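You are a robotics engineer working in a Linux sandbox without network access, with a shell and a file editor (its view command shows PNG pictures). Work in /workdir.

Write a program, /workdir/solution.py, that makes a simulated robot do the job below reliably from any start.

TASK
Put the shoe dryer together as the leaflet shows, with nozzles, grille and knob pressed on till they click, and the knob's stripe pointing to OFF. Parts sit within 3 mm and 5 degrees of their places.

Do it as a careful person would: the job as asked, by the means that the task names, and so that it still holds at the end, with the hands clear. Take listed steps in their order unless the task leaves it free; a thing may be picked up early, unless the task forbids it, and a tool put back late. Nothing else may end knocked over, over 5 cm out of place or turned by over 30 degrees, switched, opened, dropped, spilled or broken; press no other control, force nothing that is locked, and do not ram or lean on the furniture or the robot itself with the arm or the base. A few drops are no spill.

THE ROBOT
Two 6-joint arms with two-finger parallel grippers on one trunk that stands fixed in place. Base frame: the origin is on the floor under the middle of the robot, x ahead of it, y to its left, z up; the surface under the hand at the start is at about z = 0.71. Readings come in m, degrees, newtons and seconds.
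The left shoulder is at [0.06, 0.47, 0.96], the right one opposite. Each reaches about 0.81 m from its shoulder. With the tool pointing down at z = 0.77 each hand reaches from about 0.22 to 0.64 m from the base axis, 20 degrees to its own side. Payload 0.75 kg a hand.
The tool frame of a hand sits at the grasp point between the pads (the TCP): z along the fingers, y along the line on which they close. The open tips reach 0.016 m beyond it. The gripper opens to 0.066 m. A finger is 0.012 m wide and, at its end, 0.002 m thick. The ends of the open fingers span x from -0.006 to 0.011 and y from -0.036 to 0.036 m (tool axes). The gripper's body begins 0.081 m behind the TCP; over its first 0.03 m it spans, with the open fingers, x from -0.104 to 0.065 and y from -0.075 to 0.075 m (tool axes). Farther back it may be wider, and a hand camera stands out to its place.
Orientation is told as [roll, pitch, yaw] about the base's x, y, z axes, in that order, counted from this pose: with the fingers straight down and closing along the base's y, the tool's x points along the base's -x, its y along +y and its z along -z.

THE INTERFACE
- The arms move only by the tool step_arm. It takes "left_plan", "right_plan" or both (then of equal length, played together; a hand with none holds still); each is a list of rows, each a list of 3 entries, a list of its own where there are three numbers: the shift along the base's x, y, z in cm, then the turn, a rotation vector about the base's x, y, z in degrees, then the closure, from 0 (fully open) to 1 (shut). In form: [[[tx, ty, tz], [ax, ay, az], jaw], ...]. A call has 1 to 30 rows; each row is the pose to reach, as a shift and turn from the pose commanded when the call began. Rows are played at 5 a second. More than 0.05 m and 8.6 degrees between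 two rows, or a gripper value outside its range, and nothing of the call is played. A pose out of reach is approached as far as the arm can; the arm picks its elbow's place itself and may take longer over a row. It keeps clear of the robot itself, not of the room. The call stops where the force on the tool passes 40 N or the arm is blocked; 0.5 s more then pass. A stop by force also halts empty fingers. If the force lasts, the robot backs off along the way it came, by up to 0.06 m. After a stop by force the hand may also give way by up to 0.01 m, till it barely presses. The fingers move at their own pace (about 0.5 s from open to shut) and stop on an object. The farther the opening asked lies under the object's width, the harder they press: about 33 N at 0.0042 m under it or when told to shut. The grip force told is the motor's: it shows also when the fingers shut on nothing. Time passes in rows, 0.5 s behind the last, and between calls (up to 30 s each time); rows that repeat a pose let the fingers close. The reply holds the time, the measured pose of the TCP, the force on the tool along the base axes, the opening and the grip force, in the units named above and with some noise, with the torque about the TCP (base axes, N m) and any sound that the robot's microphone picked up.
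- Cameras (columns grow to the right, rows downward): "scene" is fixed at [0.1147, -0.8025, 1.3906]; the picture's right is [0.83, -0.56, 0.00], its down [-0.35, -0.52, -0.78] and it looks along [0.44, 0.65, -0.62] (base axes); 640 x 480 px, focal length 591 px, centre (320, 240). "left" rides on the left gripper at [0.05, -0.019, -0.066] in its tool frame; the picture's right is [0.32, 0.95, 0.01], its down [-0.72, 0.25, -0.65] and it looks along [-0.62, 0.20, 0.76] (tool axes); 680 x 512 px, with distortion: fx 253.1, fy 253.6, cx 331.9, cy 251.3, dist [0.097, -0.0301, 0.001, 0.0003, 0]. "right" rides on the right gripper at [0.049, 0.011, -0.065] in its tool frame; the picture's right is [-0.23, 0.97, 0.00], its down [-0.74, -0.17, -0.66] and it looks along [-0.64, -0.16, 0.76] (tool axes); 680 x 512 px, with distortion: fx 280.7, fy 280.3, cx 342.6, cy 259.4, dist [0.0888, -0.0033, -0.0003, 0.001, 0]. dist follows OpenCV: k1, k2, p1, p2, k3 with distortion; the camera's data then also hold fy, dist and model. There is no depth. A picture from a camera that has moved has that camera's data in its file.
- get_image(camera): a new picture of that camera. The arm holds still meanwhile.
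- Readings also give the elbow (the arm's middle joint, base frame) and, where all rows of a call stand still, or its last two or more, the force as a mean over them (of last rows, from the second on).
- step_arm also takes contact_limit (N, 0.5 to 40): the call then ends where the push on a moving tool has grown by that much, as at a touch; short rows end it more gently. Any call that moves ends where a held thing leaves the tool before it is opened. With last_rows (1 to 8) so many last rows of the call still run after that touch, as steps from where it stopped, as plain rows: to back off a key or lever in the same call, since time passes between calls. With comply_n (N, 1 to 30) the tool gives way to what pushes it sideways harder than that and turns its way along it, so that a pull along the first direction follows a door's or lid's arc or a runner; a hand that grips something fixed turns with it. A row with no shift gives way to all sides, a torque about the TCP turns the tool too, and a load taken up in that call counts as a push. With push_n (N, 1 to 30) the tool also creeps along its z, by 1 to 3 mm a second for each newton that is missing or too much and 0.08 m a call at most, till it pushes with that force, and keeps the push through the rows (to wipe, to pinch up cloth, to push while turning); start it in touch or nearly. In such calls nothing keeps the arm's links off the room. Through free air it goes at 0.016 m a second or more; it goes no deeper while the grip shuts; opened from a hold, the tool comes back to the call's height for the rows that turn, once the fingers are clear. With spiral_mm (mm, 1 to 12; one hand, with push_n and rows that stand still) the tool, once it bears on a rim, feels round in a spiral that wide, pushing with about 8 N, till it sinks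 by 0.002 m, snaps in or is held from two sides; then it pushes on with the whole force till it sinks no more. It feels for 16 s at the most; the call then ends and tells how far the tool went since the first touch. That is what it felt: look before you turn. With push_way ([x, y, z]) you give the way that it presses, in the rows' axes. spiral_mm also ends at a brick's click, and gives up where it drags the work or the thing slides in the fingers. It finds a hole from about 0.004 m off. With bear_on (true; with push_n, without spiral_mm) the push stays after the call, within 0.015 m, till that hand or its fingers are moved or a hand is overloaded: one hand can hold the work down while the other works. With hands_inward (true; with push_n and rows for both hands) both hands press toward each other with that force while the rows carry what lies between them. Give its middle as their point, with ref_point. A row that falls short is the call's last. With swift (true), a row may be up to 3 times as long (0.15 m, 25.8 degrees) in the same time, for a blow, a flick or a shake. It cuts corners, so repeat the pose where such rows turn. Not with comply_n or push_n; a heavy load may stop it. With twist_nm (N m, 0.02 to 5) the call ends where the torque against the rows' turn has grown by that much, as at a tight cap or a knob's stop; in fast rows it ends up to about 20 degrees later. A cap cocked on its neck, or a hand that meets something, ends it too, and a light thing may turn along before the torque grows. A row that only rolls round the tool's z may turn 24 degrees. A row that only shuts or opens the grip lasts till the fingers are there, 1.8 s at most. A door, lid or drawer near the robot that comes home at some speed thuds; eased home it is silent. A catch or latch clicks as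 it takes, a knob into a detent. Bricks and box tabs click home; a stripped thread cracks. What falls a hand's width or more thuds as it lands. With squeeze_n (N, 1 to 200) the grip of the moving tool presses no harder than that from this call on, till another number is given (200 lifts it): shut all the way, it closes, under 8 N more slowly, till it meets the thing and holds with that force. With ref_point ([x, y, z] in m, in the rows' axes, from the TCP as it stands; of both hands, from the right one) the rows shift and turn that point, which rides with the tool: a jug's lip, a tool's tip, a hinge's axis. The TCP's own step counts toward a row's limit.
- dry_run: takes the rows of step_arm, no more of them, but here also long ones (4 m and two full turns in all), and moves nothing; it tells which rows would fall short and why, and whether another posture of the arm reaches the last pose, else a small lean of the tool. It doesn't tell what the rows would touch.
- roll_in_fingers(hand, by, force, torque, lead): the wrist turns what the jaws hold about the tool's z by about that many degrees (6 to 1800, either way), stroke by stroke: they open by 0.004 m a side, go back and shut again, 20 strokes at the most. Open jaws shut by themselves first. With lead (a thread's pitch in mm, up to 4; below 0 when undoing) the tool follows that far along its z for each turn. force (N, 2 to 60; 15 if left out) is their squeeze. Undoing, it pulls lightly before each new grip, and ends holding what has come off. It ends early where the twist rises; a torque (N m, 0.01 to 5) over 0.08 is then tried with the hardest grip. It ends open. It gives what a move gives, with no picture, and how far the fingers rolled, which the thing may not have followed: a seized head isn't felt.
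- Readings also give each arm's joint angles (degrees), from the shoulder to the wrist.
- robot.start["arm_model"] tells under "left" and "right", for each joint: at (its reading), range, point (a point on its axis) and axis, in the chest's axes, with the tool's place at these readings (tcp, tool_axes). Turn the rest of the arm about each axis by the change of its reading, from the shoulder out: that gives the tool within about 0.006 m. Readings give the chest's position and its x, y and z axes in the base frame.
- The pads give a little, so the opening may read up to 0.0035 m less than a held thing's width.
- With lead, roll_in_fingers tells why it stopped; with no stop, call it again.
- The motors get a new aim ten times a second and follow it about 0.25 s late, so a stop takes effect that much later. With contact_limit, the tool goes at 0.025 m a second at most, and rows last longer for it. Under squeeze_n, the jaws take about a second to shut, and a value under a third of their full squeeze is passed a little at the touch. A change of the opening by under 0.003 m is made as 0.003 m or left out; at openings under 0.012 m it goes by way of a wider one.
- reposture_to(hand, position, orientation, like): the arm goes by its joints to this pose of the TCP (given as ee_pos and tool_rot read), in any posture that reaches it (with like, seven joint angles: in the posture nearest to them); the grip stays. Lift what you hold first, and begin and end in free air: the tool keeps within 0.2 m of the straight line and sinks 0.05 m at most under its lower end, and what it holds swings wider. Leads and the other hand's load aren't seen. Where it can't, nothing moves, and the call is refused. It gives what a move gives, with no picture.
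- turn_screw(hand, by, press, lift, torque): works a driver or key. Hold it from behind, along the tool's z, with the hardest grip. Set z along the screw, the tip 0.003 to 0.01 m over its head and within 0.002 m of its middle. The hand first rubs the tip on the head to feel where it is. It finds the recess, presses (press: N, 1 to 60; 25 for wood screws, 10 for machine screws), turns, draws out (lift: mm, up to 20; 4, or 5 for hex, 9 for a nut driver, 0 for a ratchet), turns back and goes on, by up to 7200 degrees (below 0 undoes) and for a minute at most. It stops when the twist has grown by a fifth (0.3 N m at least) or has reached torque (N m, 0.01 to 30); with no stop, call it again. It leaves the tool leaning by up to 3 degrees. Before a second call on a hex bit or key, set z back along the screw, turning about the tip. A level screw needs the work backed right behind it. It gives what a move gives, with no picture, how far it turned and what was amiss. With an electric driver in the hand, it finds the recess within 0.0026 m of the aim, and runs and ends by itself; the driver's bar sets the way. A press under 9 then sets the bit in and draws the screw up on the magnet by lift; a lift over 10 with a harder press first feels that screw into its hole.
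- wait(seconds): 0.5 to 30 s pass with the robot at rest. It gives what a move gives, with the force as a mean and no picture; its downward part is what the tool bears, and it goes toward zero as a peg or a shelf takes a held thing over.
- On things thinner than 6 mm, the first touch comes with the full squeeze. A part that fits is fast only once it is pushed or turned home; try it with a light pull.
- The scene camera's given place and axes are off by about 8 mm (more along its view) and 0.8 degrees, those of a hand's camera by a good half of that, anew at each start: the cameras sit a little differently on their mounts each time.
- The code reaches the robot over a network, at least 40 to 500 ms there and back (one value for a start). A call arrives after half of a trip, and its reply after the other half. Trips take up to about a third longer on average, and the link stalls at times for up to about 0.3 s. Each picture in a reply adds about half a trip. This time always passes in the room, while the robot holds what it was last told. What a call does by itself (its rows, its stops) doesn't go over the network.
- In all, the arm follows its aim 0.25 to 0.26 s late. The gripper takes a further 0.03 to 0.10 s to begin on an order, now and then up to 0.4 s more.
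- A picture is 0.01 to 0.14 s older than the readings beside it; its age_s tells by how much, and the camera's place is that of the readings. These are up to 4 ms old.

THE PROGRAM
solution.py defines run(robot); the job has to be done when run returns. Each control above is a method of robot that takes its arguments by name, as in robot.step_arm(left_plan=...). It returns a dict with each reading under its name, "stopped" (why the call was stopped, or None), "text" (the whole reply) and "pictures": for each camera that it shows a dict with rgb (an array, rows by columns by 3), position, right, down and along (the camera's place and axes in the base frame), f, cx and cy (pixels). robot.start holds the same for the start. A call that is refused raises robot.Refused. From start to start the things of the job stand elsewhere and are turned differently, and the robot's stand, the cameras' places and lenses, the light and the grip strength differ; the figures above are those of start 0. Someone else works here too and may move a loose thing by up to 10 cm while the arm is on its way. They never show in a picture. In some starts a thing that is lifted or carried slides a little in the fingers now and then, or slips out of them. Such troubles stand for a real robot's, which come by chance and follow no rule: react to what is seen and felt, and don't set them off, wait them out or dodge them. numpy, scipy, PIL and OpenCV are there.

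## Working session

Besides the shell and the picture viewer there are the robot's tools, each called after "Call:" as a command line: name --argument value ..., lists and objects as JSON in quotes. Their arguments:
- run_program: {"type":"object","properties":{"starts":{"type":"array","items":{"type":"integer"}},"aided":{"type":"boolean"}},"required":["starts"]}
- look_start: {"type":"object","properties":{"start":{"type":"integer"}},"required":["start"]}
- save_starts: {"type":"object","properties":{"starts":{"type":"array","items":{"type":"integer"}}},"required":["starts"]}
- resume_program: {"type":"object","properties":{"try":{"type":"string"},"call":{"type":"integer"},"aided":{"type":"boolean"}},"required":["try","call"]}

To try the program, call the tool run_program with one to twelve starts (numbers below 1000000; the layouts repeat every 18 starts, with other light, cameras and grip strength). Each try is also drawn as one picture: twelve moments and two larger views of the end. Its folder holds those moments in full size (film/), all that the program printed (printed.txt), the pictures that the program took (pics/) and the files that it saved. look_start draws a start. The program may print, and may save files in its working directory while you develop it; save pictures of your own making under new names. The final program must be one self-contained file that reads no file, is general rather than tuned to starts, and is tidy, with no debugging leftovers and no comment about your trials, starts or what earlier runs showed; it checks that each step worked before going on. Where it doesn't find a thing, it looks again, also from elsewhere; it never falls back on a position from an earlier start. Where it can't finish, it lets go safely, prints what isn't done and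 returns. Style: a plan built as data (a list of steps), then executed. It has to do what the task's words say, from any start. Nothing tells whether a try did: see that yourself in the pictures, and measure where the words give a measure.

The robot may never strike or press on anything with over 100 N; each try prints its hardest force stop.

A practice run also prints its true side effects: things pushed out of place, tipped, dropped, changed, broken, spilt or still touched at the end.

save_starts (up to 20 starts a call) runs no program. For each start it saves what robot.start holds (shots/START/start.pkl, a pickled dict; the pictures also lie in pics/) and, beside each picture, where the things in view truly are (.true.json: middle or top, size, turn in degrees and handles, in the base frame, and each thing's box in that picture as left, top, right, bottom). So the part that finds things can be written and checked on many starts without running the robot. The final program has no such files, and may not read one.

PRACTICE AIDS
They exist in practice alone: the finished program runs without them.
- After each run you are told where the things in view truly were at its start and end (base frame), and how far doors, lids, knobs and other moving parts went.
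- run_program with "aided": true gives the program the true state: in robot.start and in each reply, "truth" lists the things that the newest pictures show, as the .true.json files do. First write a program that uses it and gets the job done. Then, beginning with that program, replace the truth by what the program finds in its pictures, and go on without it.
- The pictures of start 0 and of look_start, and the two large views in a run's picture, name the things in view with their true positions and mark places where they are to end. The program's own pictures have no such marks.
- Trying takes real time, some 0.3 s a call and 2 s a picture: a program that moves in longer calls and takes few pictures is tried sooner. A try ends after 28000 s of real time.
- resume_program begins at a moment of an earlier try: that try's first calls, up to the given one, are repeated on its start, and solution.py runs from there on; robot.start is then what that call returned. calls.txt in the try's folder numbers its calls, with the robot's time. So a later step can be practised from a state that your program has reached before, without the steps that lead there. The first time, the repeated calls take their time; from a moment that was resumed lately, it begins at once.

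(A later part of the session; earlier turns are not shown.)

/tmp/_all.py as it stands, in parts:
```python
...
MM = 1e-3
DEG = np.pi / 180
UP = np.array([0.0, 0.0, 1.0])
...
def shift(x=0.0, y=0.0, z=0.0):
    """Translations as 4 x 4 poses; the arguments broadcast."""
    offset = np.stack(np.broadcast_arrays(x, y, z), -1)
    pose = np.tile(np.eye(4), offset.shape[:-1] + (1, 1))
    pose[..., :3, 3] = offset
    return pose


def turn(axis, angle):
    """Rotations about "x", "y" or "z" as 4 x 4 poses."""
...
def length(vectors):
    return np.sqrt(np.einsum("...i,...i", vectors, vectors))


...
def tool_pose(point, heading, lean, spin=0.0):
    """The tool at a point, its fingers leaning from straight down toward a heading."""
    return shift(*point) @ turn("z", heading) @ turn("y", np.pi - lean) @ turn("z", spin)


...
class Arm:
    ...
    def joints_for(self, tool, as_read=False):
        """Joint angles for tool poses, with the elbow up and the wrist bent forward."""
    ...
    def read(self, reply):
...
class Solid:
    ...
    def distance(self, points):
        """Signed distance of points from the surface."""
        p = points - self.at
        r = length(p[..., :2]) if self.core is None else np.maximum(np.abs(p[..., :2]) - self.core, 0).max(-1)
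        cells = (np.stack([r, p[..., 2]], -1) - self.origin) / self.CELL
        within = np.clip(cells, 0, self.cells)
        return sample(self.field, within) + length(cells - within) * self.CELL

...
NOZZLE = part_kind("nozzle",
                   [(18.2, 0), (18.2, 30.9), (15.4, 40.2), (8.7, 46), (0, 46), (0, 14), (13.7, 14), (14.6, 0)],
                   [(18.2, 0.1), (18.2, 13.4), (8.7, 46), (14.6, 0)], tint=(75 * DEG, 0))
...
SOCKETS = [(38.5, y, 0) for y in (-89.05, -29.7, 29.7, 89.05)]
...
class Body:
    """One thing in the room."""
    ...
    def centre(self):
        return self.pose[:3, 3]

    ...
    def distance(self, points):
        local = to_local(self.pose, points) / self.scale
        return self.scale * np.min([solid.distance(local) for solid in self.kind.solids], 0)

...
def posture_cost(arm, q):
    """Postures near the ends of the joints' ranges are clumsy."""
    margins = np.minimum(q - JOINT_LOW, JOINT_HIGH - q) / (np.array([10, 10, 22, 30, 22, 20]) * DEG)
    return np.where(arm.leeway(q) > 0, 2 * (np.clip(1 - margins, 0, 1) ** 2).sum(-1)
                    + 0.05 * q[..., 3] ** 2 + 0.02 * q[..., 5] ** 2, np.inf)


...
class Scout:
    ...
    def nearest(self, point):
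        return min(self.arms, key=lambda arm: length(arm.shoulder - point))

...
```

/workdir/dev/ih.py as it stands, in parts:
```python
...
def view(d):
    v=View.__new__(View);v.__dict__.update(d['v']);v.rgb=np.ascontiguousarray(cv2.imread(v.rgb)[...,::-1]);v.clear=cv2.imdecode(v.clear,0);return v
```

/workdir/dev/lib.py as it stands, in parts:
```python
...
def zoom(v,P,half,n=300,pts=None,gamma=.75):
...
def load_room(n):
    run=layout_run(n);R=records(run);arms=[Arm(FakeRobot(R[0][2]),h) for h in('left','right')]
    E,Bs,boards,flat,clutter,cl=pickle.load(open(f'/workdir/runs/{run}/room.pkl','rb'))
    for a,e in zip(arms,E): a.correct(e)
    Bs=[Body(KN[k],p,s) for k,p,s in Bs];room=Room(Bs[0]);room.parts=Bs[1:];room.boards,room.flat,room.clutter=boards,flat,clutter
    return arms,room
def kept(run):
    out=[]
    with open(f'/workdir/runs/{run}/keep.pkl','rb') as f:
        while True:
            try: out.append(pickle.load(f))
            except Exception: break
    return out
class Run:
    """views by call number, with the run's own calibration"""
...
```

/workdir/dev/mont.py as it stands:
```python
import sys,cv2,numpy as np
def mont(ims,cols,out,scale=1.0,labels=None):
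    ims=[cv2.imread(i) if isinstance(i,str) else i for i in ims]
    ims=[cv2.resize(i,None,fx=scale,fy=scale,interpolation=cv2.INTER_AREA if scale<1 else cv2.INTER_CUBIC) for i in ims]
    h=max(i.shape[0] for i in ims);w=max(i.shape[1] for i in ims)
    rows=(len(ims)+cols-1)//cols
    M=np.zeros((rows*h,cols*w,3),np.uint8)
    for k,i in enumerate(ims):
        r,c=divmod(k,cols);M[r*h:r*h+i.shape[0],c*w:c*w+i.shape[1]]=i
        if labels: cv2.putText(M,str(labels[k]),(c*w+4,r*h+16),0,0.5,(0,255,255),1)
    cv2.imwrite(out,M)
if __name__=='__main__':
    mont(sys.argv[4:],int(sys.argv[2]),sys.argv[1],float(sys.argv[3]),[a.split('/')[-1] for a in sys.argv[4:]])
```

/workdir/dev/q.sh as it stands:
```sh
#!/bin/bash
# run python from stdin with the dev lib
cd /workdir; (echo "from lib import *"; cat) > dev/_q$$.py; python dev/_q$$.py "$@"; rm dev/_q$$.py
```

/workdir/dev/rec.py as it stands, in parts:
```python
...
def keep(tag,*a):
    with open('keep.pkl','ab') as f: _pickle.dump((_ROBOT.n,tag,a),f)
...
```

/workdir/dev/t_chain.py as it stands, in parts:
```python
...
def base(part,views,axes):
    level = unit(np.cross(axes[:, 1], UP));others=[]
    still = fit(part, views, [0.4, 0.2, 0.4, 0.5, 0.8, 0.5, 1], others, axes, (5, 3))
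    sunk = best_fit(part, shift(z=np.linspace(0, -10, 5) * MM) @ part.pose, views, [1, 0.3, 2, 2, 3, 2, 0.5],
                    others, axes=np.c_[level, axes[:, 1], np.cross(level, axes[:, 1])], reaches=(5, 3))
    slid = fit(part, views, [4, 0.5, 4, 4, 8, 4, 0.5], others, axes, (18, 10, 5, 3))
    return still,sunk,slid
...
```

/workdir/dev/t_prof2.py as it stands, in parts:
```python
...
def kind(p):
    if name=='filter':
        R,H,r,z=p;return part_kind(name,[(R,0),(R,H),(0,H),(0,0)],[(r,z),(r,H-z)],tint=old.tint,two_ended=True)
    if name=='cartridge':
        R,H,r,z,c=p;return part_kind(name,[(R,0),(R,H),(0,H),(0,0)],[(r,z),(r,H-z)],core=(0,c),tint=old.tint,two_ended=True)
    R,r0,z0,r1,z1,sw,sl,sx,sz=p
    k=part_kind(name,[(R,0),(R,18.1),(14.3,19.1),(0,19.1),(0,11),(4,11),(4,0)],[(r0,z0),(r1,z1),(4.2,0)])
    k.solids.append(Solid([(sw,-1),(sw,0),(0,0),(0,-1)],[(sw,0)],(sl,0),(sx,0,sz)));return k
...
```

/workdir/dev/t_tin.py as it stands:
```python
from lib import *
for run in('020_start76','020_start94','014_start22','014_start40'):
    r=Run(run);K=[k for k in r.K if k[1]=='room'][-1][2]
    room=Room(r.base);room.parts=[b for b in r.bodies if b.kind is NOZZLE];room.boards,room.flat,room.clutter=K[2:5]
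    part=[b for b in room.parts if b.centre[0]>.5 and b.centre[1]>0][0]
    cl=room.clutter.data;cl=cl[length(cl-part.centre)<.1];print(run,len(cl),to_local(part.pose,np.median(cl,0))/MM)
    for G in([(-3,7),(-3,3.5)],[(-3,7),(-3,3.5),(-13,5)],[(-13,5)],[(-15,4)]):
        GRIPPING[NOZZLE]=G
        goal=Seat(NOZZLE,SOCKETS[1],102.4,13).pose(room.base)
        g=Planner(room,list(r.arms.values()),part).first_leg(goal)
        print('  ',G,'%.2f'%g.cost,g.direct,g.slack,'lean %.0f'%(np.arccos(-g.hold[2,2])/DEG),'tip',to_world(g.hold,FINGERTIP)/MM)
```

```bash
cd /workdir && cat > dev/t_far2.py <<'E'
from lib import *
import re
r=Run('020_start90');arms=list(r.arms.values());P0=r.base.pose.copy()
def proxy(pose,spread):
    sides,skews,leans=np.mgrid[90:360:180,-spread:spread+1:spread,-60:65:10].reshape(3,-1)*DEG
    tools=pose@shift(*(np.array(SOCKETS)*MM).T)[:,None]@tool_pose(UP*.02,sides+skews,leans)
    return np.min([posture_cost(a,a.joints_for(tools))+leans**2 for a in arms],(0,2)).max()
rows=[]
for f in('/tmp/far1.txt','/tmp/far2.txt'):
    for l in open(f).readlines()[1:]:
        v=[float(x) for x in re.findall(r'[-+]?\d+\.?\d*|inf',l)]
        pose=shift(v[1],v[2],P0[2,3])@turn('z',v[3]*DEG)@shift(*-P0[:3,3])@P0
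        rows.append((proxy(pose,20),proxy(pose,10),proxy(pose,30),v[0],v[8],v[10],v[5]))
for o in sorted(rows)[10:100]: print(np.array(o))
for n in range(18):
    a,room=load_room(n);print(n,room.base.centre,'%.0f'%(np.arctan2(room.base.pose[1,0],room.base.pose[0,0])/DEG),'%.2f'%proxy(room.base.pose,20))
E
cd dev && python t_far2.py
```

```text
[ 0.78  1.50  0.78  0.66  1.10  1.05  0.65]
[ 0.83  1.64  0.72  0.66  1.14  0.86  0.65]
[ 0.88  1.97  0.60  0.66  1.16  0.99  0.65]
[ 0.93  1.26  1.10  0.68  2.33  2.28  1.71]
[ 0.95  2.21  1.11  0.67  0.67  1.07  0.67]
[ 0.95  2.12  0.61  0.66  1.21  1.06  0.65]
[ 0.96  2.26  0.86  0.66  0.81  1.13  0.65]
[ 0.96  1.66  0.88  0.67  0.87  1.04  1.71]
[ 1.00  2.37  0.59  0.65  0.67  1.05  0.87]
[ 1.06  1.46  1.15  0.68  2.56  0.83  1.72]
[ 1.12  2.63  0.62  0.66  1.38  1.08  0.65]
[ 1.13  1.79  0.95  0.68  2.21  1.19  1.42]
[ 1.16  1.90  0.90  0.68  2.44  1.04  1.44]
[ 1.20  1.91  0.94  0.68  1.21  1.11  0.65]
[ 1.26  2.13  0.87  0.67  1.25  1.05  0.65]
[ 1.29  2.19  0.87  0.67  1.19  1.10  1.14]
[ 1.30  1.68  1.20  0.68  1.04  0.83  1.72]
[ 1.32  2.41  0.86  0.67  0.94  1.04  1.71]
[ 1.36  2.97  0.96  0.68  2.12  1.50  0.65]
[ 1.39  2.15  0.96  0.67  1.30  1.13  1.16]
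[ 1.39   inf  0.88  0.67  1.73  1.05  1.77]
[ 1.52  1.91  1.09  0.67  1.77  1.05  1.14]
[ 1.65  2.88  1.26  0.68  2.38  1.61  0.65]
[ 1.68   inf  1.01  0.67  0.88  1.06  1.42]
[ 1.69  2.93  0.87  0.67  0.53  1.14  0.65]
[ 1.75  1.95  1.88  0.70  2.84  0.75  1.84]
[ 1.75   inf  1.15  0.68  2.79  1.05  0.65]
[ 1.80   inf  1.38  0.69  1.55  1.77  1.42]
[ 1.89   inf  1.14  0.68  1.57  1.17  0.65]
[ 1.91   inf  1.29  0.69  1.44  1.06  1.43]
[ 1.94  2.65  1.58  0.69  4.51  2.01  1.76]
[ 1.94   inf  1.31  0.68  3.26  1.05  0.65]
[ 1.95   inf  1.65  0.69  3.49  1.47  0.65]
[ 1.95   inf  0.82  0.65  1.93  1.17  0.65]
[ 2.05   inf  1.68  0.69  5.26  1.18  1.71]
[ 2.12   inf  1.47  0.68  1.75  1.10  1.88]
[ 2.17   inf  0.88  0.66  1.58  1.29  0.65]
[ 2.26   inf  2.05  0.69  1.98  1.03  2.01]
[ 2.27   inf  1.83  0.69  2.78  1.09  2.03]
[ 2.34   inf  0.95  0.65  2.01  1.17  0.65]
[ 2.34  2.92  2.18  0.70  5.66  1.40  2.01]
[ 2.41   inf  1.93  0.69  1.75  1.09  0.88]
[ 2.92   inf  1.14  0.65  2.14  1.16  0.65]
[ 3.12   inf  1.87  0.69  3.99  1.06  0.88]
[ 3.14   inf  1.97  0.69  4.04  1.07  0.88]
[ 3.19  3.59  3.70  0.71   inf   inf  2.31]
[ 3.25   inf  2.53  0.70  3.60  2.23  1.13]
[ 3.55   inf  1.60  0.68  2.68  1.21  1.13]
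[ 3.59   inf  3.88  0.71   inf  2.20  2.40]
[ 3.63   inf  3.28  0.71   inf  2.96  2.11]
[  inf   inf  1.52  0.69  2.87  1.06  1.42]
[  inf   inf  1.63  0.69  3.15  1.23  0.79]
[  inf   inf  1.67  0.67  1.25  1.11  1.54]
[  inf   inf  1.98  0.69  3.26  1.27  1.41]
[  inf   inf  2.11  0.70  4.68  1.07  2.03]
[  inf   inf  2.34  0.69   inf  1.13  2.10]
[  inf   inf  2.55  0.67  2.72  1.36  0.89]
[  inf   inf  2.64  0.70   inf  1.11  1.00]
[  inf   inf  2.65  0.70   inf  1.45  0.65]
[  inf   inf  2.69  0.69   inf  1.21  1.71]
[  inf   inf  2.89  0.70   inf  1.11  1.46]
[  inf   inf  2.90  0.68  1.38  1.07  1.56]
[  inf   inf  3.01  0.68  3.65  1.30  0.82]
[  inf   inf  3.16  0.71   inf  1.61  1.13]
[  inf   inf  3.74  0.70   inf  1.32  0.88]
[  inf   inf  4.00  0.69   inf  1.17  1.35]
[  inf   inf  4.98  0.72   inf  2.58  2.31]
[  inf   inf   inf  0.68   inf  1.35  0.97]
[  inf   inf   inf  0.68   inf  1.27  1.23]
[  inf   inf   inf  0.69  5.25  1.32  1.12]
[  inf   inf   inf  0.70  4.64  1.40  1.52]
[  inf   inf   inf  0.70   inf  1.28  1.71]
[  inf   inf   inf  0.70   inf  1.28  1.71]
[  inf   inf   inf  0.70   inf  1.34  1.71]
[  inf   inf   inf  0.71   inf  2.25  1.42]
[  inf   inf   inf  0.71   inf  1.30  0.87]
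[  inf   inf   inf  0.71   inf  2.32  1.52]
[  inf   inf   inf  0.71   inf  1.99  0.74]
[  inf   inf   inf  0.71   inf  1.19  1.25]
[  inf   inf   inf  0.71   inf  1.50  1.73]
[  inf   inf   inf  0.71   inf  1.63  2.01]
[  inf   inf   inf  0.71   inf  2.25  1.74]
[  inf   inf   inf  0.72   inf  1.34  2.04]
[  inf   inf   inf  0.72   inf  1.92  1.95]
[  inf   inf   inf  0.72   inf  1.63  2.01]
[  inf   inf   inf  0.72   inf  2.46  1.43]
[  inf   inf   inf  0.72   inf  1.49  1.39]
[  inf   inf   inf  0.72   inf  1.51  1.43]
[  inf   inf   inf  0.72   inf  2.60  1.27]
[  inf   inf   inf  0.72   inf   inf  2.39]
0 [ 0.51 -0.10  0.77] -7 1.16
1 [ 0.47  0.00  0.76] 2 0.30
2 [ 0.52 -0.08  0.77] 4 0.90
3 [ 0.48 -0.04  0.76] 0 0.52
4 [ 0.56 -0.10  0.76] 6 3.08
5 [ 0.49 -0.07  0.77] -5 0.90
6 [ 0.47 -0.17  0.77] -5 0.10
7 [ 0.48 -0.06  0.76] 3 0.30
8 [ 0.55 -0.10  0.77] 3 3.32
9 [ 0.47  0.06  0.78] 5 0.32
10 [ 0.44 -0.11  0.76] -3 0.13
11 [ 0.43 -0.16  0.77] -2 0.04
12 [ 0.47  0.05  0.77] 3 0.30
13 [ 0.49 -0.05  0.76] 5 0.56
14 [ 0.48 -0.02  0.77] -0 0.57
15 [ 0.54 -0.13  0.78] -2 1.08
16 [ 0.51 -0.16  0.77] 6 0.31
17 [ 0.47 -0.02  0.77] 7 0.29
```

```bash
cd /workdir && grep -n "NOZZLE\b" -A3 src/d_shape.py | head -30; grep -c "did not get round" runs/01[4-9]*/log.txt runs/02*/log.txt | grep -v ":0"; grep -c "did not get round" runs/021*/printed.txt | grep -v ":0"; grep -B16 -A22 "did not get round the nozzle" runs/020_start76/log.txt | cut -c1-130 | head -90
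```

```text
123:NOZZLE = part_kind("nozzle",
124-                   [(18.2, 0), (18.2, 30.9), (15.4, 40.2), (8.7, 46), (0, 46), (0, 14), (13.7, 14), (14.6, 0)],
125-                   [(18.2, 0.1), (18.2, 13.4), (8.7, 46), (14.6, 0)], tint=(75 * DEG, 0))
126-
runs/014_start22/log.txt:3
runs/014_start40/log.txt:3
runs/016_start40/log.txt:10
runs/020_start76/log.txt:3
runs/020_start94/log.txt:1
runs/021_start112/printed.txt:2
533 dip 0 [-0.13  0.34 -5.56]
535 push 4 [0.47 0.76 0.44] [2.0, 1.2, 12.7] 
536 push 0 [-0.17 -0.24  0.94] [2.6, 2.2, 0.0] 
543 dryer 0.15 0.74 805
543 RESULT pipe [0.35 0.09 0.32] 0.66 0.67 [0.17 0.06 0.51]
543 ==== nozzle left lean 96.00 cost 5.69 relay
548 examined [ 0.24  0.05 -0.53] 0.45 89.34 0.61 198
550 seen [-0.23 -0.21  0.03] 0.10 0.62 135
552 seen [-0.14  0.12  0.11] 0.17 0.61 167
553 settle [ 5.54 -2.51 11.65] [ 0.09 -1.14 -0.30  0.06  0.20  0.09]
554 settle [ 6.96 -2.53 11.65] [ 0.10 -1.13 -0.26 -0.06 -0.25  0.34]
555 settle [ 7.14  0.11 11.56] [-0.17 -1.13 -0.26 -0.10 -0.13  0.01]
556 settle [ 7.14  0.54 11.56] [-0.19 -1.14 -0.26 -0.20 -0.10 -0.13]
557 settle [ 6.53 -1.39 10.95] [ 0.01 -1.09 -0.20 -0.11 -0.23  0.09]
558 settle [ 6.40 -1.72 10.96] [-0.01 -1.05 -0.28  0.07 -0.09 -0.14]
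559 seen [-1.59 -2.47 -0.12] 3.24 0.69 162
559 SETBACK the fingers did not get round the nozzle
571 dryer 0.42 0.69 2301
571 review [0.67 0.74 0.74 0.69 0.00 0.59 0.77 0.71 0.71 0.70 0.73 0.68]
571 ==== nozzle left lean 84.00 cost 6.75 relay
576 examined [ 0.47  0.35 -0.81] 0.23 89.30 0.61 202
578 seen [-0.12 -0.31  0.11] 0.87 0.62 129
580 seen [0.05 0.09 0.12] 0.09 0.58 161
581 settle [ 2.66 -0.49 11.66] [-0.03 -1.43  0.32  0.01  0.30  0.15]
582 settle [ 5.45 -1.13 11.74] [-0.03 -1.11 -0.36  0.00  0.34  0.46]
583 settle [ 6.15  1.11 11.23] [-0.19 -1.25 -0.00 -0.24 -0.15  0.36]
584 settle [ 6.15  1.02 11.33] [-0.17 -1.25 -0.02 -0.25 -0.12  0.28]
585 settle [ 5.93 -0.43 11.42] [-0.09 -1.24 -0.07 -0.04 -0.10  0.08]
586 settle [ 5.80 -0.74 11.43] [-0.10 -1.17 -0.20  0.06  0.06 -0.06]
587 seen [-0.62 -1.46 -0.03] 1.43 0.58 173
587 SETBACK the fingers did not get round the nozzle
599 dryer 0.27 0.71 2296
599 review [0.70 0.75 0.75 0.69 0.00 0.60 0.78 0.72 0.72 0.71 0.75 0.67]
599 ==== nozzle left lean 108.00 cost 7.42 relay
604 examined [0.19 0.01 0.38] 0.33 89.63 0.60 202
606 seen [-0.30  0.20 -0.01] 0.30 0.60 82
608 seen [ 0.19  0.22 -0.05] 0.36 0.61 103
609 settle [ 1.15 -0.87  4.04] [ 0.20 -0.45  0.04 -0.67  0.18  0.70]
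610 settle [ 1.65 -1.08  3.94] [ 0.19 -0.37 -0.10 -0.59  0.21  0.51]
611 settle [ 1.92 -1.21  3.71] [ 0.05 -0.35 -0.12  0.04  0.03 -0.84]
612 settle [ 2.17 -1.13  4.05] [ 0.13 -0.38 -0.09 -0.45  0.03  0.25]
613 settle [ 2.04 -1.17  3.93] [ 0.09 -0.37 -0.11 -0.20  0.04 -0.30]
614 settle [ 1.80 -0.55  3.81] [-0.01 -0.37 -0.12  0.08  0.14 -0.18]
615 settle [ 1.81 -0.35  3.81] [-0.02 -0.38 -0.09 -0.02  0.12 -0.29]
616 settle [ 1.81 -0.35  3.81] [-0.02 -0.38 -0.09 -0.02  0.12 -0.29]
617 settle [ 1.81 -0.45  3.81] [-0.00 -0.38 -0.10 -0.02  0.13 -0.28]
618 settle [ 1.91 -0.55  3.81] [ 0.00 -0.36 -0.14 -0.01  0.15 -0.28]
619 SETBACK stopped in row 4 (left hand): the held thing left the tool; the commanded pose is now the measured one
633 dryer 0.45 0.70 2316
633 review [0.67 0.76 0.75 0.69 0.00 0.61 0.78 0.71 0.71 0.70 0.74 0.69]
633 ==== nozzle left lean 108.00 cost 7.76 relay
638 examined [ 0.78 -0.14 -0.10] 2.22 89.53 0.60 199
640 seen [-0.14  0.00  0.08] 0.05 0.61 132
--
660 replanned right 1.87 True
662 seen [-0.18  0.07 -0.03] 0.42 0.63 107
664 seen [0.22 0.05 0.04] 0.23 0.66 135
665 settle [ 2.84 -1.48 -2.61] [-0.39  1.22 -1.83  0.52  1.02 -0.43]
666 settle [ 3.83 -0.84 -0.64] [-0.26  1.12 -2.08  0.33  1.22 -0.28]
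667 settle [ 4.47 -0.76 -0.05] [-0.24  1.08 -2.12  0.33  1.16 -0.25]
668 settle [ 4.57 -0.76  0.15] [-0.24  1.08 -2.17  0.32  1.20 -0.24]
669 settle [ 3.45 -0.64 -0.55] [-0.24  1.01 -1.86  0.35  1.09 -0.19]
670 settle [ 2.57 -0.87 -0.88] [-0.23  0.78 -1.35  0.30  0.74 -0.23]
671 settle [ 2.67 -0.87 -0.87] [-0.23  0.80 -1.40  0.30  0.76 -0.22]
672 settle [ 4.22 -0.77  1.03] [-0.24  0.76 -1.70  0.34  0.90 -0.19]
673 settle [ 4.02 -0.77  0.83] [-0.24  0.73 -1.61  0.35  0.83 -0.20]
674 settle [ 5.14 -0.78  2.02] [-0.24  0.75 -1.91  0.32  0.98 -0.24]
675 settle [ 4.83 -0.13  1.87] [-0.23  0.79 -1.92  0.49  1.05 -0.09]
676 settle [ 6.97 -0.16  4.65] [-0.22  0.74 -2.43  0.43  1.33 -0.07]
677 seen [5.18 1.97 0.11] 1.19 0.66 180
677 SETBACK the fingers did not get round the nozzle
688 dryer 0.35 0.71 2319
688 review [0.69 0.75 0.75 0.70 0.00 0.60 0.77 0.73 0.71 0.70 0.72 0.71]
688 ==== nozzle right lean 78.00 cost 1.98 seat
692 examined [4.22 3.65 0.00] 0.40 90.45 0.65 219
692 replanned right 2.07 True
694 seen [-0.02  0.36 -0.32] 0.28 0.59 110
696 seen [-0.14  0.07 -0.10] 0.26 0.57 146
697 settle [ 2.23 -1.58 -3.69] [ 0.05  0.84 -0.99 -0.69  0.10  0.75]
698 settle [ 4.53 -1.00 -2.17] [ 0.10  0.88 -1.39 -0.67  0.10  0.81]
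699 settle [ 4.17 -0.84 -1.25] [ 0.04  0.63 -1.07 -0.43 -0.06  0.53]
700 settle [ 1.62 -0.95 -2.47] [ 0.06  0.39 -0.32 -0.45 -0.36  0.60]
701 settle [ 1.52 -0.94 -2.17] [ 0.06  0.34 -0.27 -0.45 -0.35  0.61]
702 seen [-0.14 -0.13  0.01] 0.24 0.52 160
703 closed 35.70 37.56
705 inhand [4.20 0.00 7.68] 0.59 0.60 0.59 [-0.37  0.51  0.51] 0.07 35.70 
708 dryer 0.39 0.65 243
710 inhand [ 3.52 -0.08  7.24] 0.66 0.66 0.65 [0.30 0.02 0.55] 0.09 35.70 
711 settle [ 2.01 -0.09 -3.20] [-0.15  0.77 -0.48 -0.75  0.33  0.30]
712 settle [ 2.00  0.17 -2.11] [-0.14  0.65 -0.50 -0.65  0.27  0.29]
```

```bash
cd /workdir && sed -n 1,120p src/e_find.py
```

```text
# ---------------------------------------------------------------- finding things

WORK_AREA = ((0.16, -0.68), (0.6, 1.32))     # corner and size
RESTING = [9, 9, 6, 15, 15, 25, 0]           # the leeway for fitting a part that lies about


def best_views(views, point, count, size=0.02):
    """The nearest pictures that show a place whole."""
    corners = point + size * np.r_[np.eye(3), -np.eye(3)]
    shares = [view.shows(view.project(corners)).mean() for view in views]
    order = sorted(range(len(views)), key=lambda k: length(views[k].eye - point) / (shares[k] + 1e-3))
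    return [views[k] for k in order[:count] if shares[k] > 0.3]


def overlay(views, ground, measure):
    """The mean over pictures of a measure taken on a level grid: what lies at that level adds up."""
    total, weight = 0, 0.1
    for view in views:
        plan, worth = view.from_above(ground)
        worth = cv2.erode(worth, np.ones((3, 3), "u1"))
        total, weight = total + worth * measure(view, plan.astype("f4")), weight + worth
    return total / weight


def peaks(heat, apart, count, least):
    cells = np.argwhere((heat == ndimage.maximum_filter(heat, apart)) & (heat > least))
    return sorted(map(tuple, cells), key=lambda cell: -heat[cell])[:count]


def bar_filter(heat, half, margin, heading):
    """The mean in a turned rectangle around each cell, less the mean in a margin round it; in cells."""
    reach = int(np.hypot(*half) + 1.5 * margin)
    x, y = np.mgrid[-reach:reach + 1, -reach:reach + 1]
    beyond = np.maximum(np.abs(x * np.cos(heading) + y * np.sin(heading)) - half[0],
                        np.abs(y * np.cos(heading) - x * np.sin(heading)) - half[1])
    inner = np.clip(0.5 - beyond, 0, 1)
    outer = np.clip(margin + 0.5 - beyond, 0, 1) - inner
    return cv2.filter2D(heat.astype("f4"), -1, inner / inner.sum() - outer / outer.sum(),
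                        borderType=cv2.BORDER_CONSTANT)


def ring_filter(edges, radius):
    """How well edge directions form a ring round each cell; the radius is in cells."""
    x, y = np.mgrid[-24:25, -24:25]
    ring = np.exp(-0.5 * (np.hypot(x, y) - radius) ** 2)
    ring = ring / ring.sum() * np.exp(2j * np.arctan2(y, x))
    return sum(cv2.filter2D(part(edges).astype("f4"), -1, part(ring).astype("f4")) for part in (np.real, np.imag))


def edge_directions(_, plan):
    """Edges as complex numbers: their strength, and twice the direction across them."""
    smooth = cv2.GaussianBlur(plan, (0, 0), 0.7)
    slope = cv2.Sobel(smooth, -1, 0, 1) + 1j * cv2.Sobel(smooth, -1, 1, 0)
    doubled = (slope * slope) @ np.ones(3, "f4") / (8 * smooth[..., 1] + 320) ** 2
    return doubled / (np.abs(doubled) + 0.08 ** 2)


def dryer_guesses(dryer, views, table):
    """Poses at which a white block of the base's size stands, with the dryer's round rims over it."""
    def whiteness(view, plan):
        glare = np.percentile(view.rgb[::8, ::8, 1], 97)
        return view.likeness(plan, None) * np.clip(3 * plan[..., 1] / glare - 1.2, 0, 1)

    step, headings = 3 * MM, np.arange(-135, 225, 3) * DEG
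    deck = ground_grid(*WORK_AREA, step, table + DECK_HEIGHT * dryer.scale)
    white = overlay(views, deck - 5 * MM * UP, whiteness)
    heat = np.array([bar_filter(white, dryer.half[:2] / step, 8, heading) for heading in headings])
    rounds = [solid for solid in dryer.kind.solids if solid.core is None and len(solid.rims) > 1]
    for solid in rounds:
        (radius, height), at = solid.rims[1] * dryer.scale, solid.at * dryer.scale
        rings = ring_filter(overlay(views, deck + UP * (at[2] + height), edge_directions), radius / step)
        for layer, offset in zip(heat, turn("z", headings)[:, :2, :3] @ at):
            layer += 2 / len(rounds) * np.roll(rings, -np.round(offset / step).astype(int), (0, 1))
    return [shift(*deck[x, y]) @ turn("z", headings[k]) for k, x, y in peaks(heat, 11, 4, -1)]


def find_dryer(dryer, views, table, leeway):
    """The dryer, fitted to the place where the pictures show it best."""
    return max((fit(dryer.moved_to(guess), best_views(views, guess[:3, 3], 10, 0.05) or views, leeway,
                    reaches=(14, 9, 5, 3)) for guess in dryer_guesses(dryer, views, table)),
               key=lambda trial: trial.match)


def stances(kind):
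    """The ways in which a part can rest on the table."""
    upright = [np.eye(4)] if kind.two_ended else [np.eye(4), turn("x", np.pi)]
    headings = turn("z", np.arange(0, 180 if kind.two_ended else 360, 45) * DEG)
    if kind.is_round:
        return upright + [*(headings @ turn("y", np.pi / 2))]
    return [heading @ side for side in (np.eye(4), turn("x", np.pi / 2), turn("y", np.pi / 2))
            for heading in headings]


class Search:
    """Looks in a set of pictures for loose parts that rest at about one level."""

    def __init__(self, views, level, scale, area=WORK_AREA):
        self.views, self.level, self.scale, self.area = views, level, scale, area
        self.edge_maps = []

    def tint_map(self, kind, height):
        ground = ground_grid(*self.area, 3 * MM, self.level + height)
        return ground, overlay(self.views, ground, lambda view, plan: view.likeness(plan, kind.tint))

    def blob_guesses(self, kind):
        ground, heat = self.tint_map(kind, 0.02)
        heat = ndimage.gaussian_filter(heat, 3) - 0.7 * ndimage.gaussian_filter(heat, 9)
        return [(ground[cell], stances(kind)) for cell in peaks(heat, 9, 9, 0.1)]

    def pipe_guesses(self):
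        (ground, low), (_, high) = self.tint_map(PIPE, 0.018), self.tint_map(PIPE, 0.1)
        tops = ground_grid(*self.area, 3 * MM, self.level + 5 * MM + 2 * PIPE.half[2] * self.scale)
        upright = ndimage.gaussian_filter(high, 2.5) * ring_filter(overlay(self.views, tops, edge_directions), 4)
        headings = np.arange(0, 180, 7.5) * DEG
        lying = np.array([bar_filter(low, (19, 4.5), 3, heading) for heading in headings])
        return ([(ground[cell], [np.eye(4)]) for cell in peaks(upright, 9, 6, 0.12)]
                + [(ground[cell], [turn("z", headings[lying.argmax(0)[cell]]) @ turn("y", np.pi / 2)])
                   for cell in peaks(lying.max(0), 9, 6, 0.35)])

    def ring_guesses(self, kind):
```

```bash
cd /workdir && sed -n 1,90p src/c_view.py; bash dev/q.sh <<'E'
ims=[]
for run in('020_start76','020_start94'):
    r=Run(run);K=[k for k in r.K if k[1]=='room'][-1][2]
    part=[b for b in r.bodies if b.kind is NOZZLE and b.centre[0]>.5 and b.centre[1]>0][0]
    cl=K[4].data;cl=cl[length(cl-part.centre)<.12]
    V=[r.view(i) for i in r.pics[:32]]
    for v in nearest(V,part.centre,4,.05): ims.append(zoom(v,part.centre,.09,400,cl))
cv2.imwrite('/tmp/a.png',np.vstack([np.hstack(ims[:4]),np.hstack(ims[4:])]))
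E
```

```text
# ---------------------------------------------------------------- pictures

# Cross-sections of a finger: z, its x range, and its y range outward from the pad.
FINGER = np.array([[17, -2.4, 7.8, 0, 1.6], [-30, -21, 17.2, 5, 23], [-38, -24, 23, 4, 26],
                   [-60, -33, 28, 0, 32], [-100, -33, 22, 0, 42]]) * MM


def sample(image, pixels):
    """Interpolated image values at pixels of any array shape; zero outside the image."""
    flat = pixels.reshape(-1, 2).astype("f4")
    grid = np.vstack([flat, np.zeros((1024 - len(flat) % 1024, 2), "f4")]).reshape(-1, 1024, 2)
    values = cv2.remap(image, grid, None, cv2.INTER_LINEAR).reshape((-1,) + image.shape[2:])
    return values[:len(flat)].reshape(pixels.shape[:-1] + image.shape[2:])


class View:
    """A hand camera's picture with its lens, its place and the part hidden by the fingers."""

    def __init__(self, arm, picture):
        self.arm, self.q, self.width, self.rgb = arm, arm.q, arm.width, picture["rgb"]
        self.focal = np.array([picture["f"], picture.get("fy", picture["f"])])
        self.centre = np.array([picture["cx"], picture["cy"]]) - 0.5
        self.distortion = np.array(picture.get("dist", np.zeros(5)), float)
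        told = shift(*picture["position"])
        axes = np.array([picture["right"], picture["down"], picture["along"]])
        told[:3, :3] = Rotation.from_matrix(axes.T).as_matrix()
        self.bracket = inverse(arm.tool_at(self.q, as_read=True)) @ told
        self.locate()

    def locate(self):
        """Place the picture by its arm's present calibration."""
        self.tool = self.arm.tool_at(self.q)
        self.pose = self.tool @ self.bracket @ self.arm.mount
        self.eye = self.pose[:3, 3]
        hidden = np.zeros(self.rgb.shape[:2], "u1")
        for side, pair in itertools.product((-1, 1), zip(FINGER, FINGER[1:])):
            corners = np.array([[x, side * (self.width / 2 + y), row[0]]
                                for row in np.linspace(*pair, 8) for x in row[1:3] for y in row[3:]])
            local = to_local(self.pose, to_world(self.tool, corners))
            local[:, 2] = np.maximum(local[:, 2], 3 * MM)
            cv2.fillConvexPoly(hidden, cv2.convexHull(self.pixels(local).astype("i4")), 1)
        hidden[[0, -1]] = hidden[:, [0, -1]] = 1
        self.clear = 1 - cv2.dilate(hidden, np.ones((11, 11), "u1"))

    def pixels(self, local):
        x, y = (local[..., k] / np.maximum(local[..., 2], 1e-5) for k in (0, 1))
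        k1, k2, p1, p2, k3 = self.distortion
        r2 = np.minimum(x * x + y * y, 3.2)
        gain = 1 + r2 * (k1 + r2 * (k2 + r2 * k3)) + 2 * np.clip(p1 * y + p2 * x, -0.1, 0.1)
        return np.stack([x * gain + p2 * r2, y * gain + p1 * r2], -1) * self.focal + self.centre

    def project(self, points):
        return self.pixels(to_local(self.pose, points))

    def rays(self, pixels):
        """Unit directions of pixels in the camera's axes."""
        lens = np.array([[self.focal[0], 0, self.centre[0]], [0, self.focal[1], self.centre[1]], [0, 0, 1]])
        flat = cv2.undistortPointsIter(np.asarray(pixels, float).reshape(-1, 1, 2), lens,
                                       self.distortion, None, None, (3, 50, 1e-7))[:, 0]
        return unit(np.c_[flat, np.ones(len(flat))])

    def shows(self, pixels):
        return sample(self.clear, pixels) > 0

    def from_above(self, ground):
        """The picture laid on a level grid, and how well each cell is seen (0 to 1)."""
        coarse, size = ground[2::5, 2::5], ground.shape[1::-1]
        source = cv2.resize(self.project(coarse).astype("f4"), size)
        sight = self.eye - coarse
        worth = np.clip((0.6 - length(sight)) / 0.3, 0, 1) * np.clip(3 * unit(sight)[..., 2] - 0.9, 0, 1)
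        clear = cv2.remap(self.clear, source, None, cv2.INTER_NEAREST)
        return cv2.remap(self.rgb, source, None, cv2.INTER_CUBIC), cv2.resize(worth.astype("f4"), size) * clear

    def likeness(self, colours, tint):
        """How much colours of this picture look like a tint: its hue and least saturation."""
        hue, saturation = hue_and_saturation(colours / self.arm.white)
        if tint is None:
            return np.clip(2 - 2 * saturation / self.arm.wood, 0, 1)
        least = tint[1] or 1.45 * self.arm.wood
        return (np.clip(0.5 + 2 * (saturation / least - 1), 0, 1)
                * np.clip(3.2 - np.abs(wrapped(hue - tint[0])) / (10 * DEG), 0, 1))


def hue_and_saturation(colours):
    red, green, blue = np.moveaxis(np.log(colours + 10), -1, 0)
    u, v = (red - green) / 2 ** 0.5, (red + green - 2 * blue) / 6 ** 0.5
    return np.arctan2(v, u), np.hypot(u, v)


def balance_colours(arm, views):
```

View /tmp/a.png

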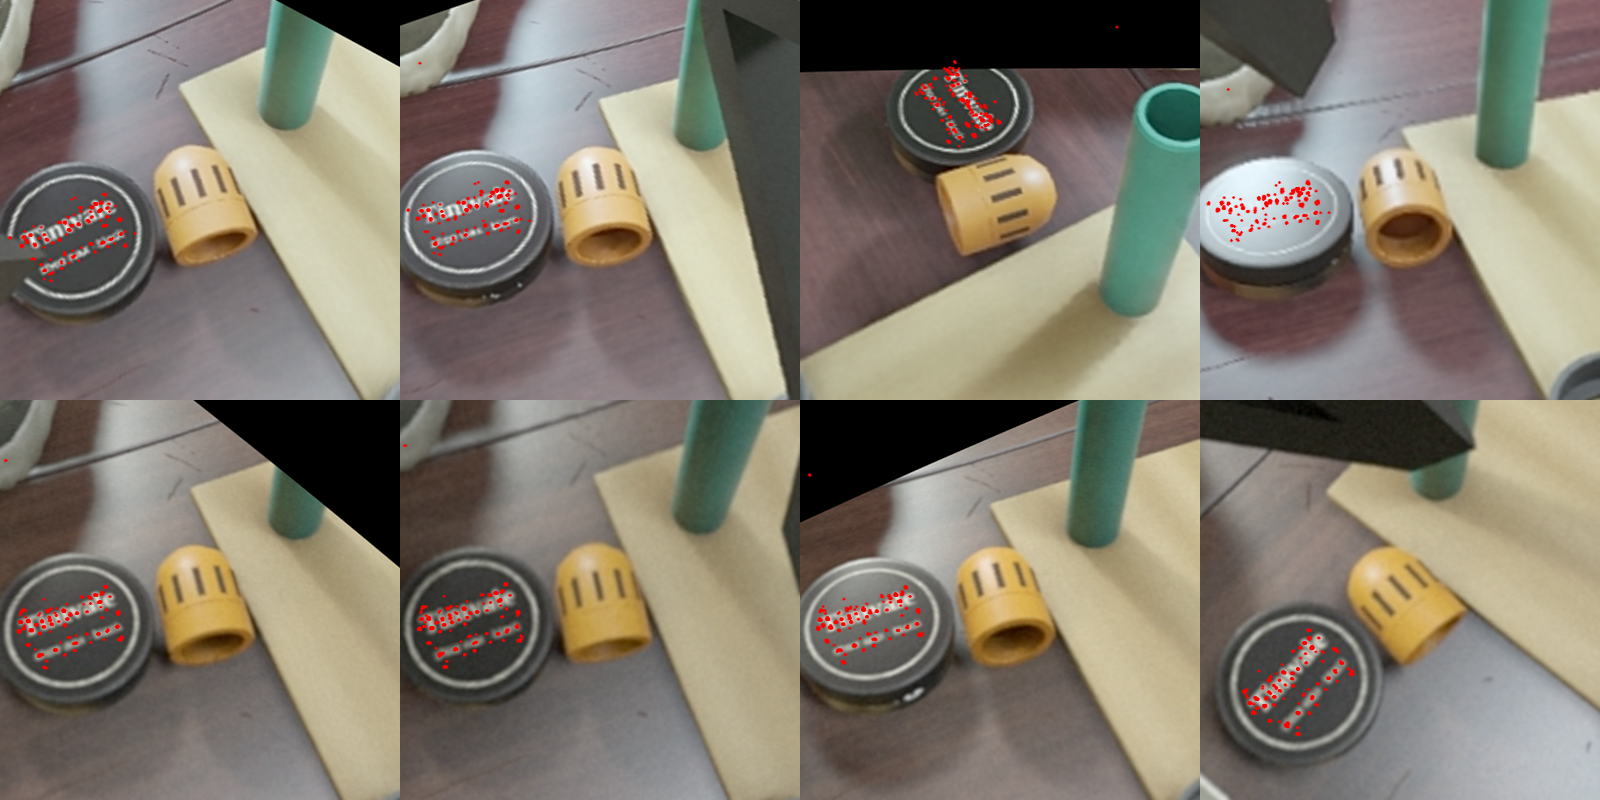

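```bash
cd /workdir && diff -rq src dev/src_run021; cd dev && python t_tin.py; grep -B12 -A16 "did not get round the nozzle" ../runs/020_start94/log.txt | cut -c1-130; sed -n '/^633 ====/,/^660/p' ../runs/020_start76/log.txt | cut -c1-130
```

```text
020_start76 380 [  2.71  51.59   4.00]
   [(-3, 7), (-3, 3.5)] 5.69 False 0.016 lean 96 tip [ 6.86 -1.21 -2.27]
   [(-3, 7), (-3, 3.5), (-13, 5)] 5.69 False 0.016 lean 96 tip [ 6.86 -1.21 -2.27]
   [(-13, 5)] 5.69 False 0.016 lean 96 tip [  4.90  -0.86 -12.48]
   [(-15, 4)] 5.69 False 0.016 lean 96 tip [  3.92  -0.69 -14.58]
020_start94 505 [-0.36 63.23  3.06]
   [(-3, 7), (-3, 3.5)] 5.70 False 0.016 lean 96 tip [ 6.86 -1.21 -2.27]
   [(-3, 7), (-3, 3.5), (-13, 5)] 5.70 False 0.016 lean 96 tip [ 6.86 -1.21 -2.27]
   [(-13, 5)] 5.70 False 0.016 lean 96 tip [  4.90  -0.86 -12.48]
   [(-15, 4)] 5.69 False 0.016 lean 96 tip [  3.98   0.00 -14.58]
014_start22 358 [-1.69 57.83  2.63]
   [(-3, 7), (-3, 3.5)] 5.70 False 0.016 lean 96 tip [ 6.86 -1.21 -2.27]
   [(-3, 7), (-3, 3.5), (-13, 5)] 5.70 False 0.016 lean 96 tip [ 6.86 -1.21 -2.27]
   [(-13, 5)] 5.69 False 0.016 lean 96 tip [  4.97   0.00 -12.48]
   [(-15, 4)] 5.69 False 0.016 lean 96 tip [  3.98   0.00 -14.58]
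014_start40 489 [-2.68 60.11  4.16]
   [(-3, 7), (-3, 3.5)] 5.70 False 0.016 lean 96 tip [ 6.86 -1.21 -2.27]
   [(-3, 7), (-3, 3.5), (-13, 5)] 5.70 False 0.016 lean 96 tip [ 6.86 -1.21 -2.27]
   [(-13, 5)] 5.69 False 0.016 lean 96 tip [  4.97   0.00 -12.48]
   [(-15, 4)] 5.69 False 0.016 lean 96 tip [  3.98   0.00 -14.58]
534 RESULT pipe [ 0.43 -0.04  0.24] 0.67 0.66 [ 0.40 -0.03  0.32]
534 ==== nozzle left lean 96.00 cost 5.70 relay
539 examined [ 0.08  0.06 -0.36] 0.25 89.32 0.60 205
541 seen [-0.04  0.28 -0.04] 0.10 0.65 145
543 seen [-0.17 -0.39  0.16] 0.04 0.64 172
544 settle [ 6.41  0.33 13.21] [-0.25 -1.26 -0.43  0.13  0.55 -0.07]
545 settle [ 7.41  0.14 12.91] [-0.17 -1.23 -0.38 -0.09  0.14  0.42]
546 settle [ 8.30  1.59 12.20] [-0.27 -1.20 -0.28 -0.31 -0.25  0.23]
547 settle [ 8.19  1.46 12.30] [-0.31 -1.20 -0.28 -0.09 -0.20 -0.27]
548 settle [ 7.58 -0.57 12.00] [-0.12 -1.19 -0.22  0.05 -0.29 -0.28]
549 settle [ 7.58 -0.57 12.00] [-0.12 -1.19 -0.22  0.05 -0.29 -0.28]
550 seen [-1.02 -2.77 -0.05] 2.75 0.65 184
550 SETBACK the fingers did not get round the nozzle
551 SETBACK a pose was out of the left arm's reach
564 dryer 0.27 0.69 2349
564 review [0.68 0.69 0.73 0.75 0.00 0.57 0.74 0.71 0.72 0.73 0.70 0.68]
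564 ==== nozzle left lean 90.00 cost 7.10 relay
569 examined [ 0.65  0.39 -0.57] 0.18 89.43 0.59 202
571 seen [-0.34 -0.10  0.23] 0.72 0.57 137
573 seen [-0.04 -0.23  0.14] 0.29 0.54 173
574 settle [-0.46 -0.20 -0.11] [ 0.03  0.17 -0.30  0.07  0.44 -0.12]
575 seen [-0.03  0.07 -0.01] 0.16 0.55 193
576 closed 36.00 37.55
578 inhand [ 0.38  0.00 13.49] 0.52 0.53 0.53 [ 0.81 -0.17  0.39] 0.31 36.00 
580 inhand [-0.44 -0.00 13.09] 0.59 0.59 0.60 [ 0.10 -0.01 -0.12] 0.32 36.00 
582 push 3 [ 0.82 -0.01 -0.29] [-5.8, 10.9, 6.9] 
583 push 0 [ 0.91 -0.51 -0.29] [1.7, -5.5, 1.6] 
585 ==== nozzle right lean 78.00 cost 1.82 seat
590 examined [-3.37 -2.54  0.10] 1.10 89.29 0.63 177
633 ==== nozzle left lean 108.00 cost 7.76 relay
638 examined [ 0.78 -0.14 -0.10] 2.22 89.53 0.60 199
640 seen [-0.14  0.00  0.08] 0.05 0.61 132
642 seen [ 0.24 -0.04  0.10] 0.29 0.59 154
643 settle [ 1.34 -0.61  1.75] [ 0.07 -0.09 -0.19 -0.19  0.13  0.04]
644 settle [ 0.13  0.00 -0.37] [-0.08 -0.03  0.21  0.10 -0.45 -0.18]
645 seen [ 0.04 -0.03  0.01] 0.39 0.48 185
646 closed 36.00 37.56
648 inhand [-0.69  0.00 13.95] 0.54 0.53 0.24 [-0.03  0.19  0.07] 0.28 36.00 
650 inhand [-0.66  0.19 13.88] 0.66 0.68 0.66 [-0.07  0.02 -0.19] 0.28 36.00 
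652 push 3 [ 0.25 -1.35 -1.01] [-6.3, 9.0, 5.1] 
653 push 0 [ 0.24 -1.40 -0.92] [1.6, -3.4, 0.6] 
655 ==== nozzle right lean 78.00 cost 1.79 seat
660 examined [ 2.83  2.47 -0.08] 0.90 89.27 0.61 179
```

```bash
cd /workdir && bash dev/q.sh <<'E'
import re
for run in sorted(glob.glob('/workdir/runs/019*')+glob.glob('/workdir/runs/020*')):
    K=[k for k in kept(os.path.basename(run)) if k[1]=='room'][-1][2]
    B=[Body(KN[k],p,s) for k,p,s in K[1]];cl=K[4].data
    print(os.path.basename(run),int(run.split('start')[1])%18,[(b.kind.name,round(b.distance(cl).min()/MM)) for b in B[1:] if b.distance(cl).min()<.04])
# first settles that are far off, and what follows
n=0;rows=[]
for f in sorted(glob.glob('/workdir/runs/01[6-9]*/log.txt')+glob.glob('/workdir/runs/020*/log.txt')):
    L=open(f).read().split('\n')
    for i,l in enumerate(L):
        if ' settle ' in l and ' settle ' not in L[i-1]:
            n+=1
            g=lambda l:np.array([float(x) for x in re.findall(r'-?\d+\.\d+',l)[:3]])
            if length(g(l)*[1,1,.6])>5:
                j=i
                while ' settle ' in L[j+1]: j+=1
                head=[x for x in L[:i] if '====' in x][-1:]
                print(f.split('/')[-2],l.split()[0],L[i-1].split()[1],g(l),g(L[i+1]),g(L[j]),j-i+1,head[0][8:30] if head else '',L[j+2][:30])
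print(n)
E
```

```text
Traceback (most recent call last):
  File "/workdir/dev/_q11675.py", line 4, in <module>
    K=[k for k in kept(os.path.basename(run)) if k[1]=='room'][-1][2]
                  ~~~~^^^^^^^^^^^^^^^^^^^^^^^
  File "/workdir/dev/lib.py", line 75, in kept
    with open(f'/workdir/runs/{run}/keep.pkl','rb') as f:
         ~~~~^^^^^^^^^^^^^^^^^^^^^^^^^^^^^^^^^^^^^^
FileNotFoundError: [Errno 2] No such file or directory: '/workdir/runs/019_start76/keep.pkl'
```

```bash
cd /workdir && bash dev/q.sh <<'E'
import re
for run in sorted(glob.glob('/workdir/runs/019*/keep.pkl')+glob.glob('/workdir/runs/020*/keep.pkl')):
    run=run.split('/')[-2]
    K=[k for k in kept(run) if k[1]=='room'][-1][2]
    B=[Body(KN[k],p,s) for k,p,s in K[1]];cl=K[4].data
    print(run,int(run.split('start')[1])%18,[(b.kind.name,round(b.distance(cl).min()/MM)) for b in B[1:] if b.distance(cl).min()<.04])
n=0;rows=[]
for f in sorted(glob.glob('/workdir/runs/01[6-9]*/log.txt')+glob.glob('/workdir/runs/020*/log.txt')):
    L=open(f).read().split('\n')+['','','']
    for i,l in enumerate(L):
        if ' settle ' in l and ' settle ' not in L[i-1]:
            n+=1
            g=lambda l:np.array([float(x) for x in re.findall(r'-?\d+\.\d+',l)[:3]])
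            if length(g(l)*[1,1,.6])>5:
                j=i
                while ' settle ' in L[j+1]: j+=1
                head=[x for x in L[:i] if '====' in x][-1:]
                print(f.split('/')[-2],l.split()[0],L[i-1].split()[1],g(l),g(L[i+1]),g(L[j]),j-i+1,head[0][8:30] if head else '',L[j+2][:30])
print(n)
E
```

```text
019_start77 5 []
019_start78 6 []
019_start79 7 []
019_start80 8 []
019_start81 9 []
019_start82 10 [('nozzle', 31)]
019_start83 11 []
019_start84 12 [('grille', 14)]
019_start85 13 []
019_start86 14 []
019_start87 15 []
020_start76 4 [('nozzle', 14)]
020_start81 9 []
020_start88 16 [('grille', 13)]
020_start89 17 []
020_start90 0 []
020_start91 1 []
020_start92 2 []
020_start93 3 []
020_start94 4 [('nozzle', 18)]
020_start95 5 []
020_start96 6 []
020_start97 7 []
016_start40 968 seen [  4.12   2.99  11.68] [  4.62   2.66  11.73] [  4.71   0.76  11.73] 6  drip cup left lean 12 974 SETBACK the fingers did no
016_start40 996 seen [  5.95   1.35  12.88] [  6.09   1.25  12.88] [ 6.36 -0.68 13.10] 6  drip cup left lean 13 1002 SETBACK the fingers did n
016_start40 1024 seen [ 4.12 -0.16 11.52] [ 5.28 -0.47 11.72] [ 4.97 -0.51 11.42] 6 = drip cup left lean 1 1030 SETBACK the fingers did n
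016_start40 1052 seen [ 3.17 -1.19  8.88] [ 4.32 -1.29  8.68] [ 4.41  0.08  8.39] 6 = drip cup left lean 1 1058 SETBACK the fingers did n
016_start40 1082 seen [ 2.63 -0.13  9.09] [ 4.29 -0.34  9.29] [ 4.40 -1.57  9.11] 6 = drip cup left lean 1 1088 SETBACK the fingers did n
016_start40 1436 seen [ 3.54 -1.22  9.02] [ 4.18 -0.88  8.50] [ 4.49  0.11  9.14] 6 = drip cup left lean 4 1442 SETBACK the fingers did n
016_start40 1467 seen [  4.17   1.23  10.74] [  4.36   1.31  10.73] [  4.36   0.85  10.13] 6 = drip cup left lean 4 1473 SETBACK the fingers did n
016_start40 1495 seen [ 2.24 -0.04  8.14] [ 3.51  0.28  8.31] [ 3.74  1.35  8.54] 6 = drip cup left lean 4 1501 SETBACK the fingers did n
016_start40 1523 seen [ 4.10  0.14  9.87] [ 4.02  0.21  9.48] [  4.78   1.43  10.01] 6 = drip cup left lean 4 1529 SETBACK the fingers did n
016_start40 1552 seen [ 2.74  1.03  9.60] [  3.63   1.22  10.00] [  4.26   2.36  10.42] 6 = drip cup left lean 4 1558 SETBACK the fingers did n
016_start57 831 inhand [ 6.43 -5.30 15.13] [ 5.59 -5.27 15.21] [ 5.59 -5.27 15.21] 2  nozzle left lean 30.0 834 push 2 [ 1.32 -1.29 29.31]
016_start57 838 inhand [ 2.84 -3.29 12.06] [ 3.13 -3.59 11.86] [ 3.13 -3.59 11.86] 2  nozzle left lean 30.0 842 push 0 [-0.07 -0.02 27.22]
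020_start76 553 seen [ 5.54 -2.51 11.65] [ 6.96 -2.53 11.65] [ 6.40 -1.72 10.96] 6  nozzle left lean 96.0 559 SETBACK the fingers did no
020_start76 581 seen [ 2.66 -0.49 11.66] [ 5.45 -1.13 11.74] [ 5.80 -0.74 11.43] 6  nozzle left lean 84.0 587 SETBACK the fingers did no
020_start94 544 seen [  6.41   0.33  13.21] [  7.41   0.14  12.91] [ 7.58 -0.57 12.00] 6  nozzle left lean 96.0 550 SETBACK the fingers did no
1556
```

```bash
cd /workdir && diff -rq src dev/src_run021; cat dev/ed.py; cat dev/extra.py; cat dev/build.sh; ls dev/*.py | tr '\n' ' '
```

```text
def sub(f,a,b,n=1):
    f='/workdir/src/'+f;s=open(f).read();assert s.count(a)>=1,(f,a);open(f,'w').write(s.replace(a,b) if n==0 else s.replace(a,b,n))
def cut(f,a,b,new):
    f='/workdir/src/'+f;s=open(f).read();i=s.index(a);j=s.index(b,i) if b else len(s);open(f,'w').write(s[:i]+new+s[j:])
#!/bin/bash
# build.sh -> test build with recorder; build.sh final -> clean build
cd /workdir
if [ "$1" = final ]; then cat src/*.py | grep -v '# DEV$' > solution.py; else cat src/*.py $1 dev/rec.py > solution.py; fi
python -c "import solution" && wc -l solution.py
dev/ba.py dev/cam.py dev/e1.py dev/e2.py dev/e3.py dev/ed.py dev/errfit.py dev/exp.py dev/ih.py dev/kin.py dev/lib.py dev/lint.py dev/meas.py dev/mk_close.py dev/mk_inhand.py dev/mk_noz.py dev/mk_white.py dev/mkcal.py dev/mkviews.py dev/mont.py dev/ortho.py dev/rec.py dev/sfm.py dev/summ.py dev/t_108.py dev/t_76.py dev/t_body.py dev/t_cal.py dev/t_chain.py dev/t_click.py dev/t_col.py dev/t_dims.py dev/t_dry.py dev/t_dry2.py dev/t_end.py dev/t_far.py dev/t_far2.py dev/t_find.py dev/t_find2.py dev/t_fit.py dev/t_flip.py dev/t_fric.py dev/t_hist.py dev/t_hover.py dev/t_inhand.py dev/t_inhand2.py dev/t_inspect.py dev/t_k.py dev/t_leaf.py dev/t_look.py dev/t_lost.py dev/t_mc.py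 dev/t_moves.py dev/t_off.py dev/t_ortho.py dev/t_pecks.py dev/t_pg.py dev/t_plan.py dev/t_prof.py dev/t_prof2.py dev/t_rings.py dev/t_room.py dev/t_survey.py dev/t_tilt.py dev/t_tin.py dev/t_vote.py dev/t_white.py dev/t_zoom.py dev/x_body.py dev/x_right.py dev/x_trouble.py cat: dev/extra.py: No such file or directory
```

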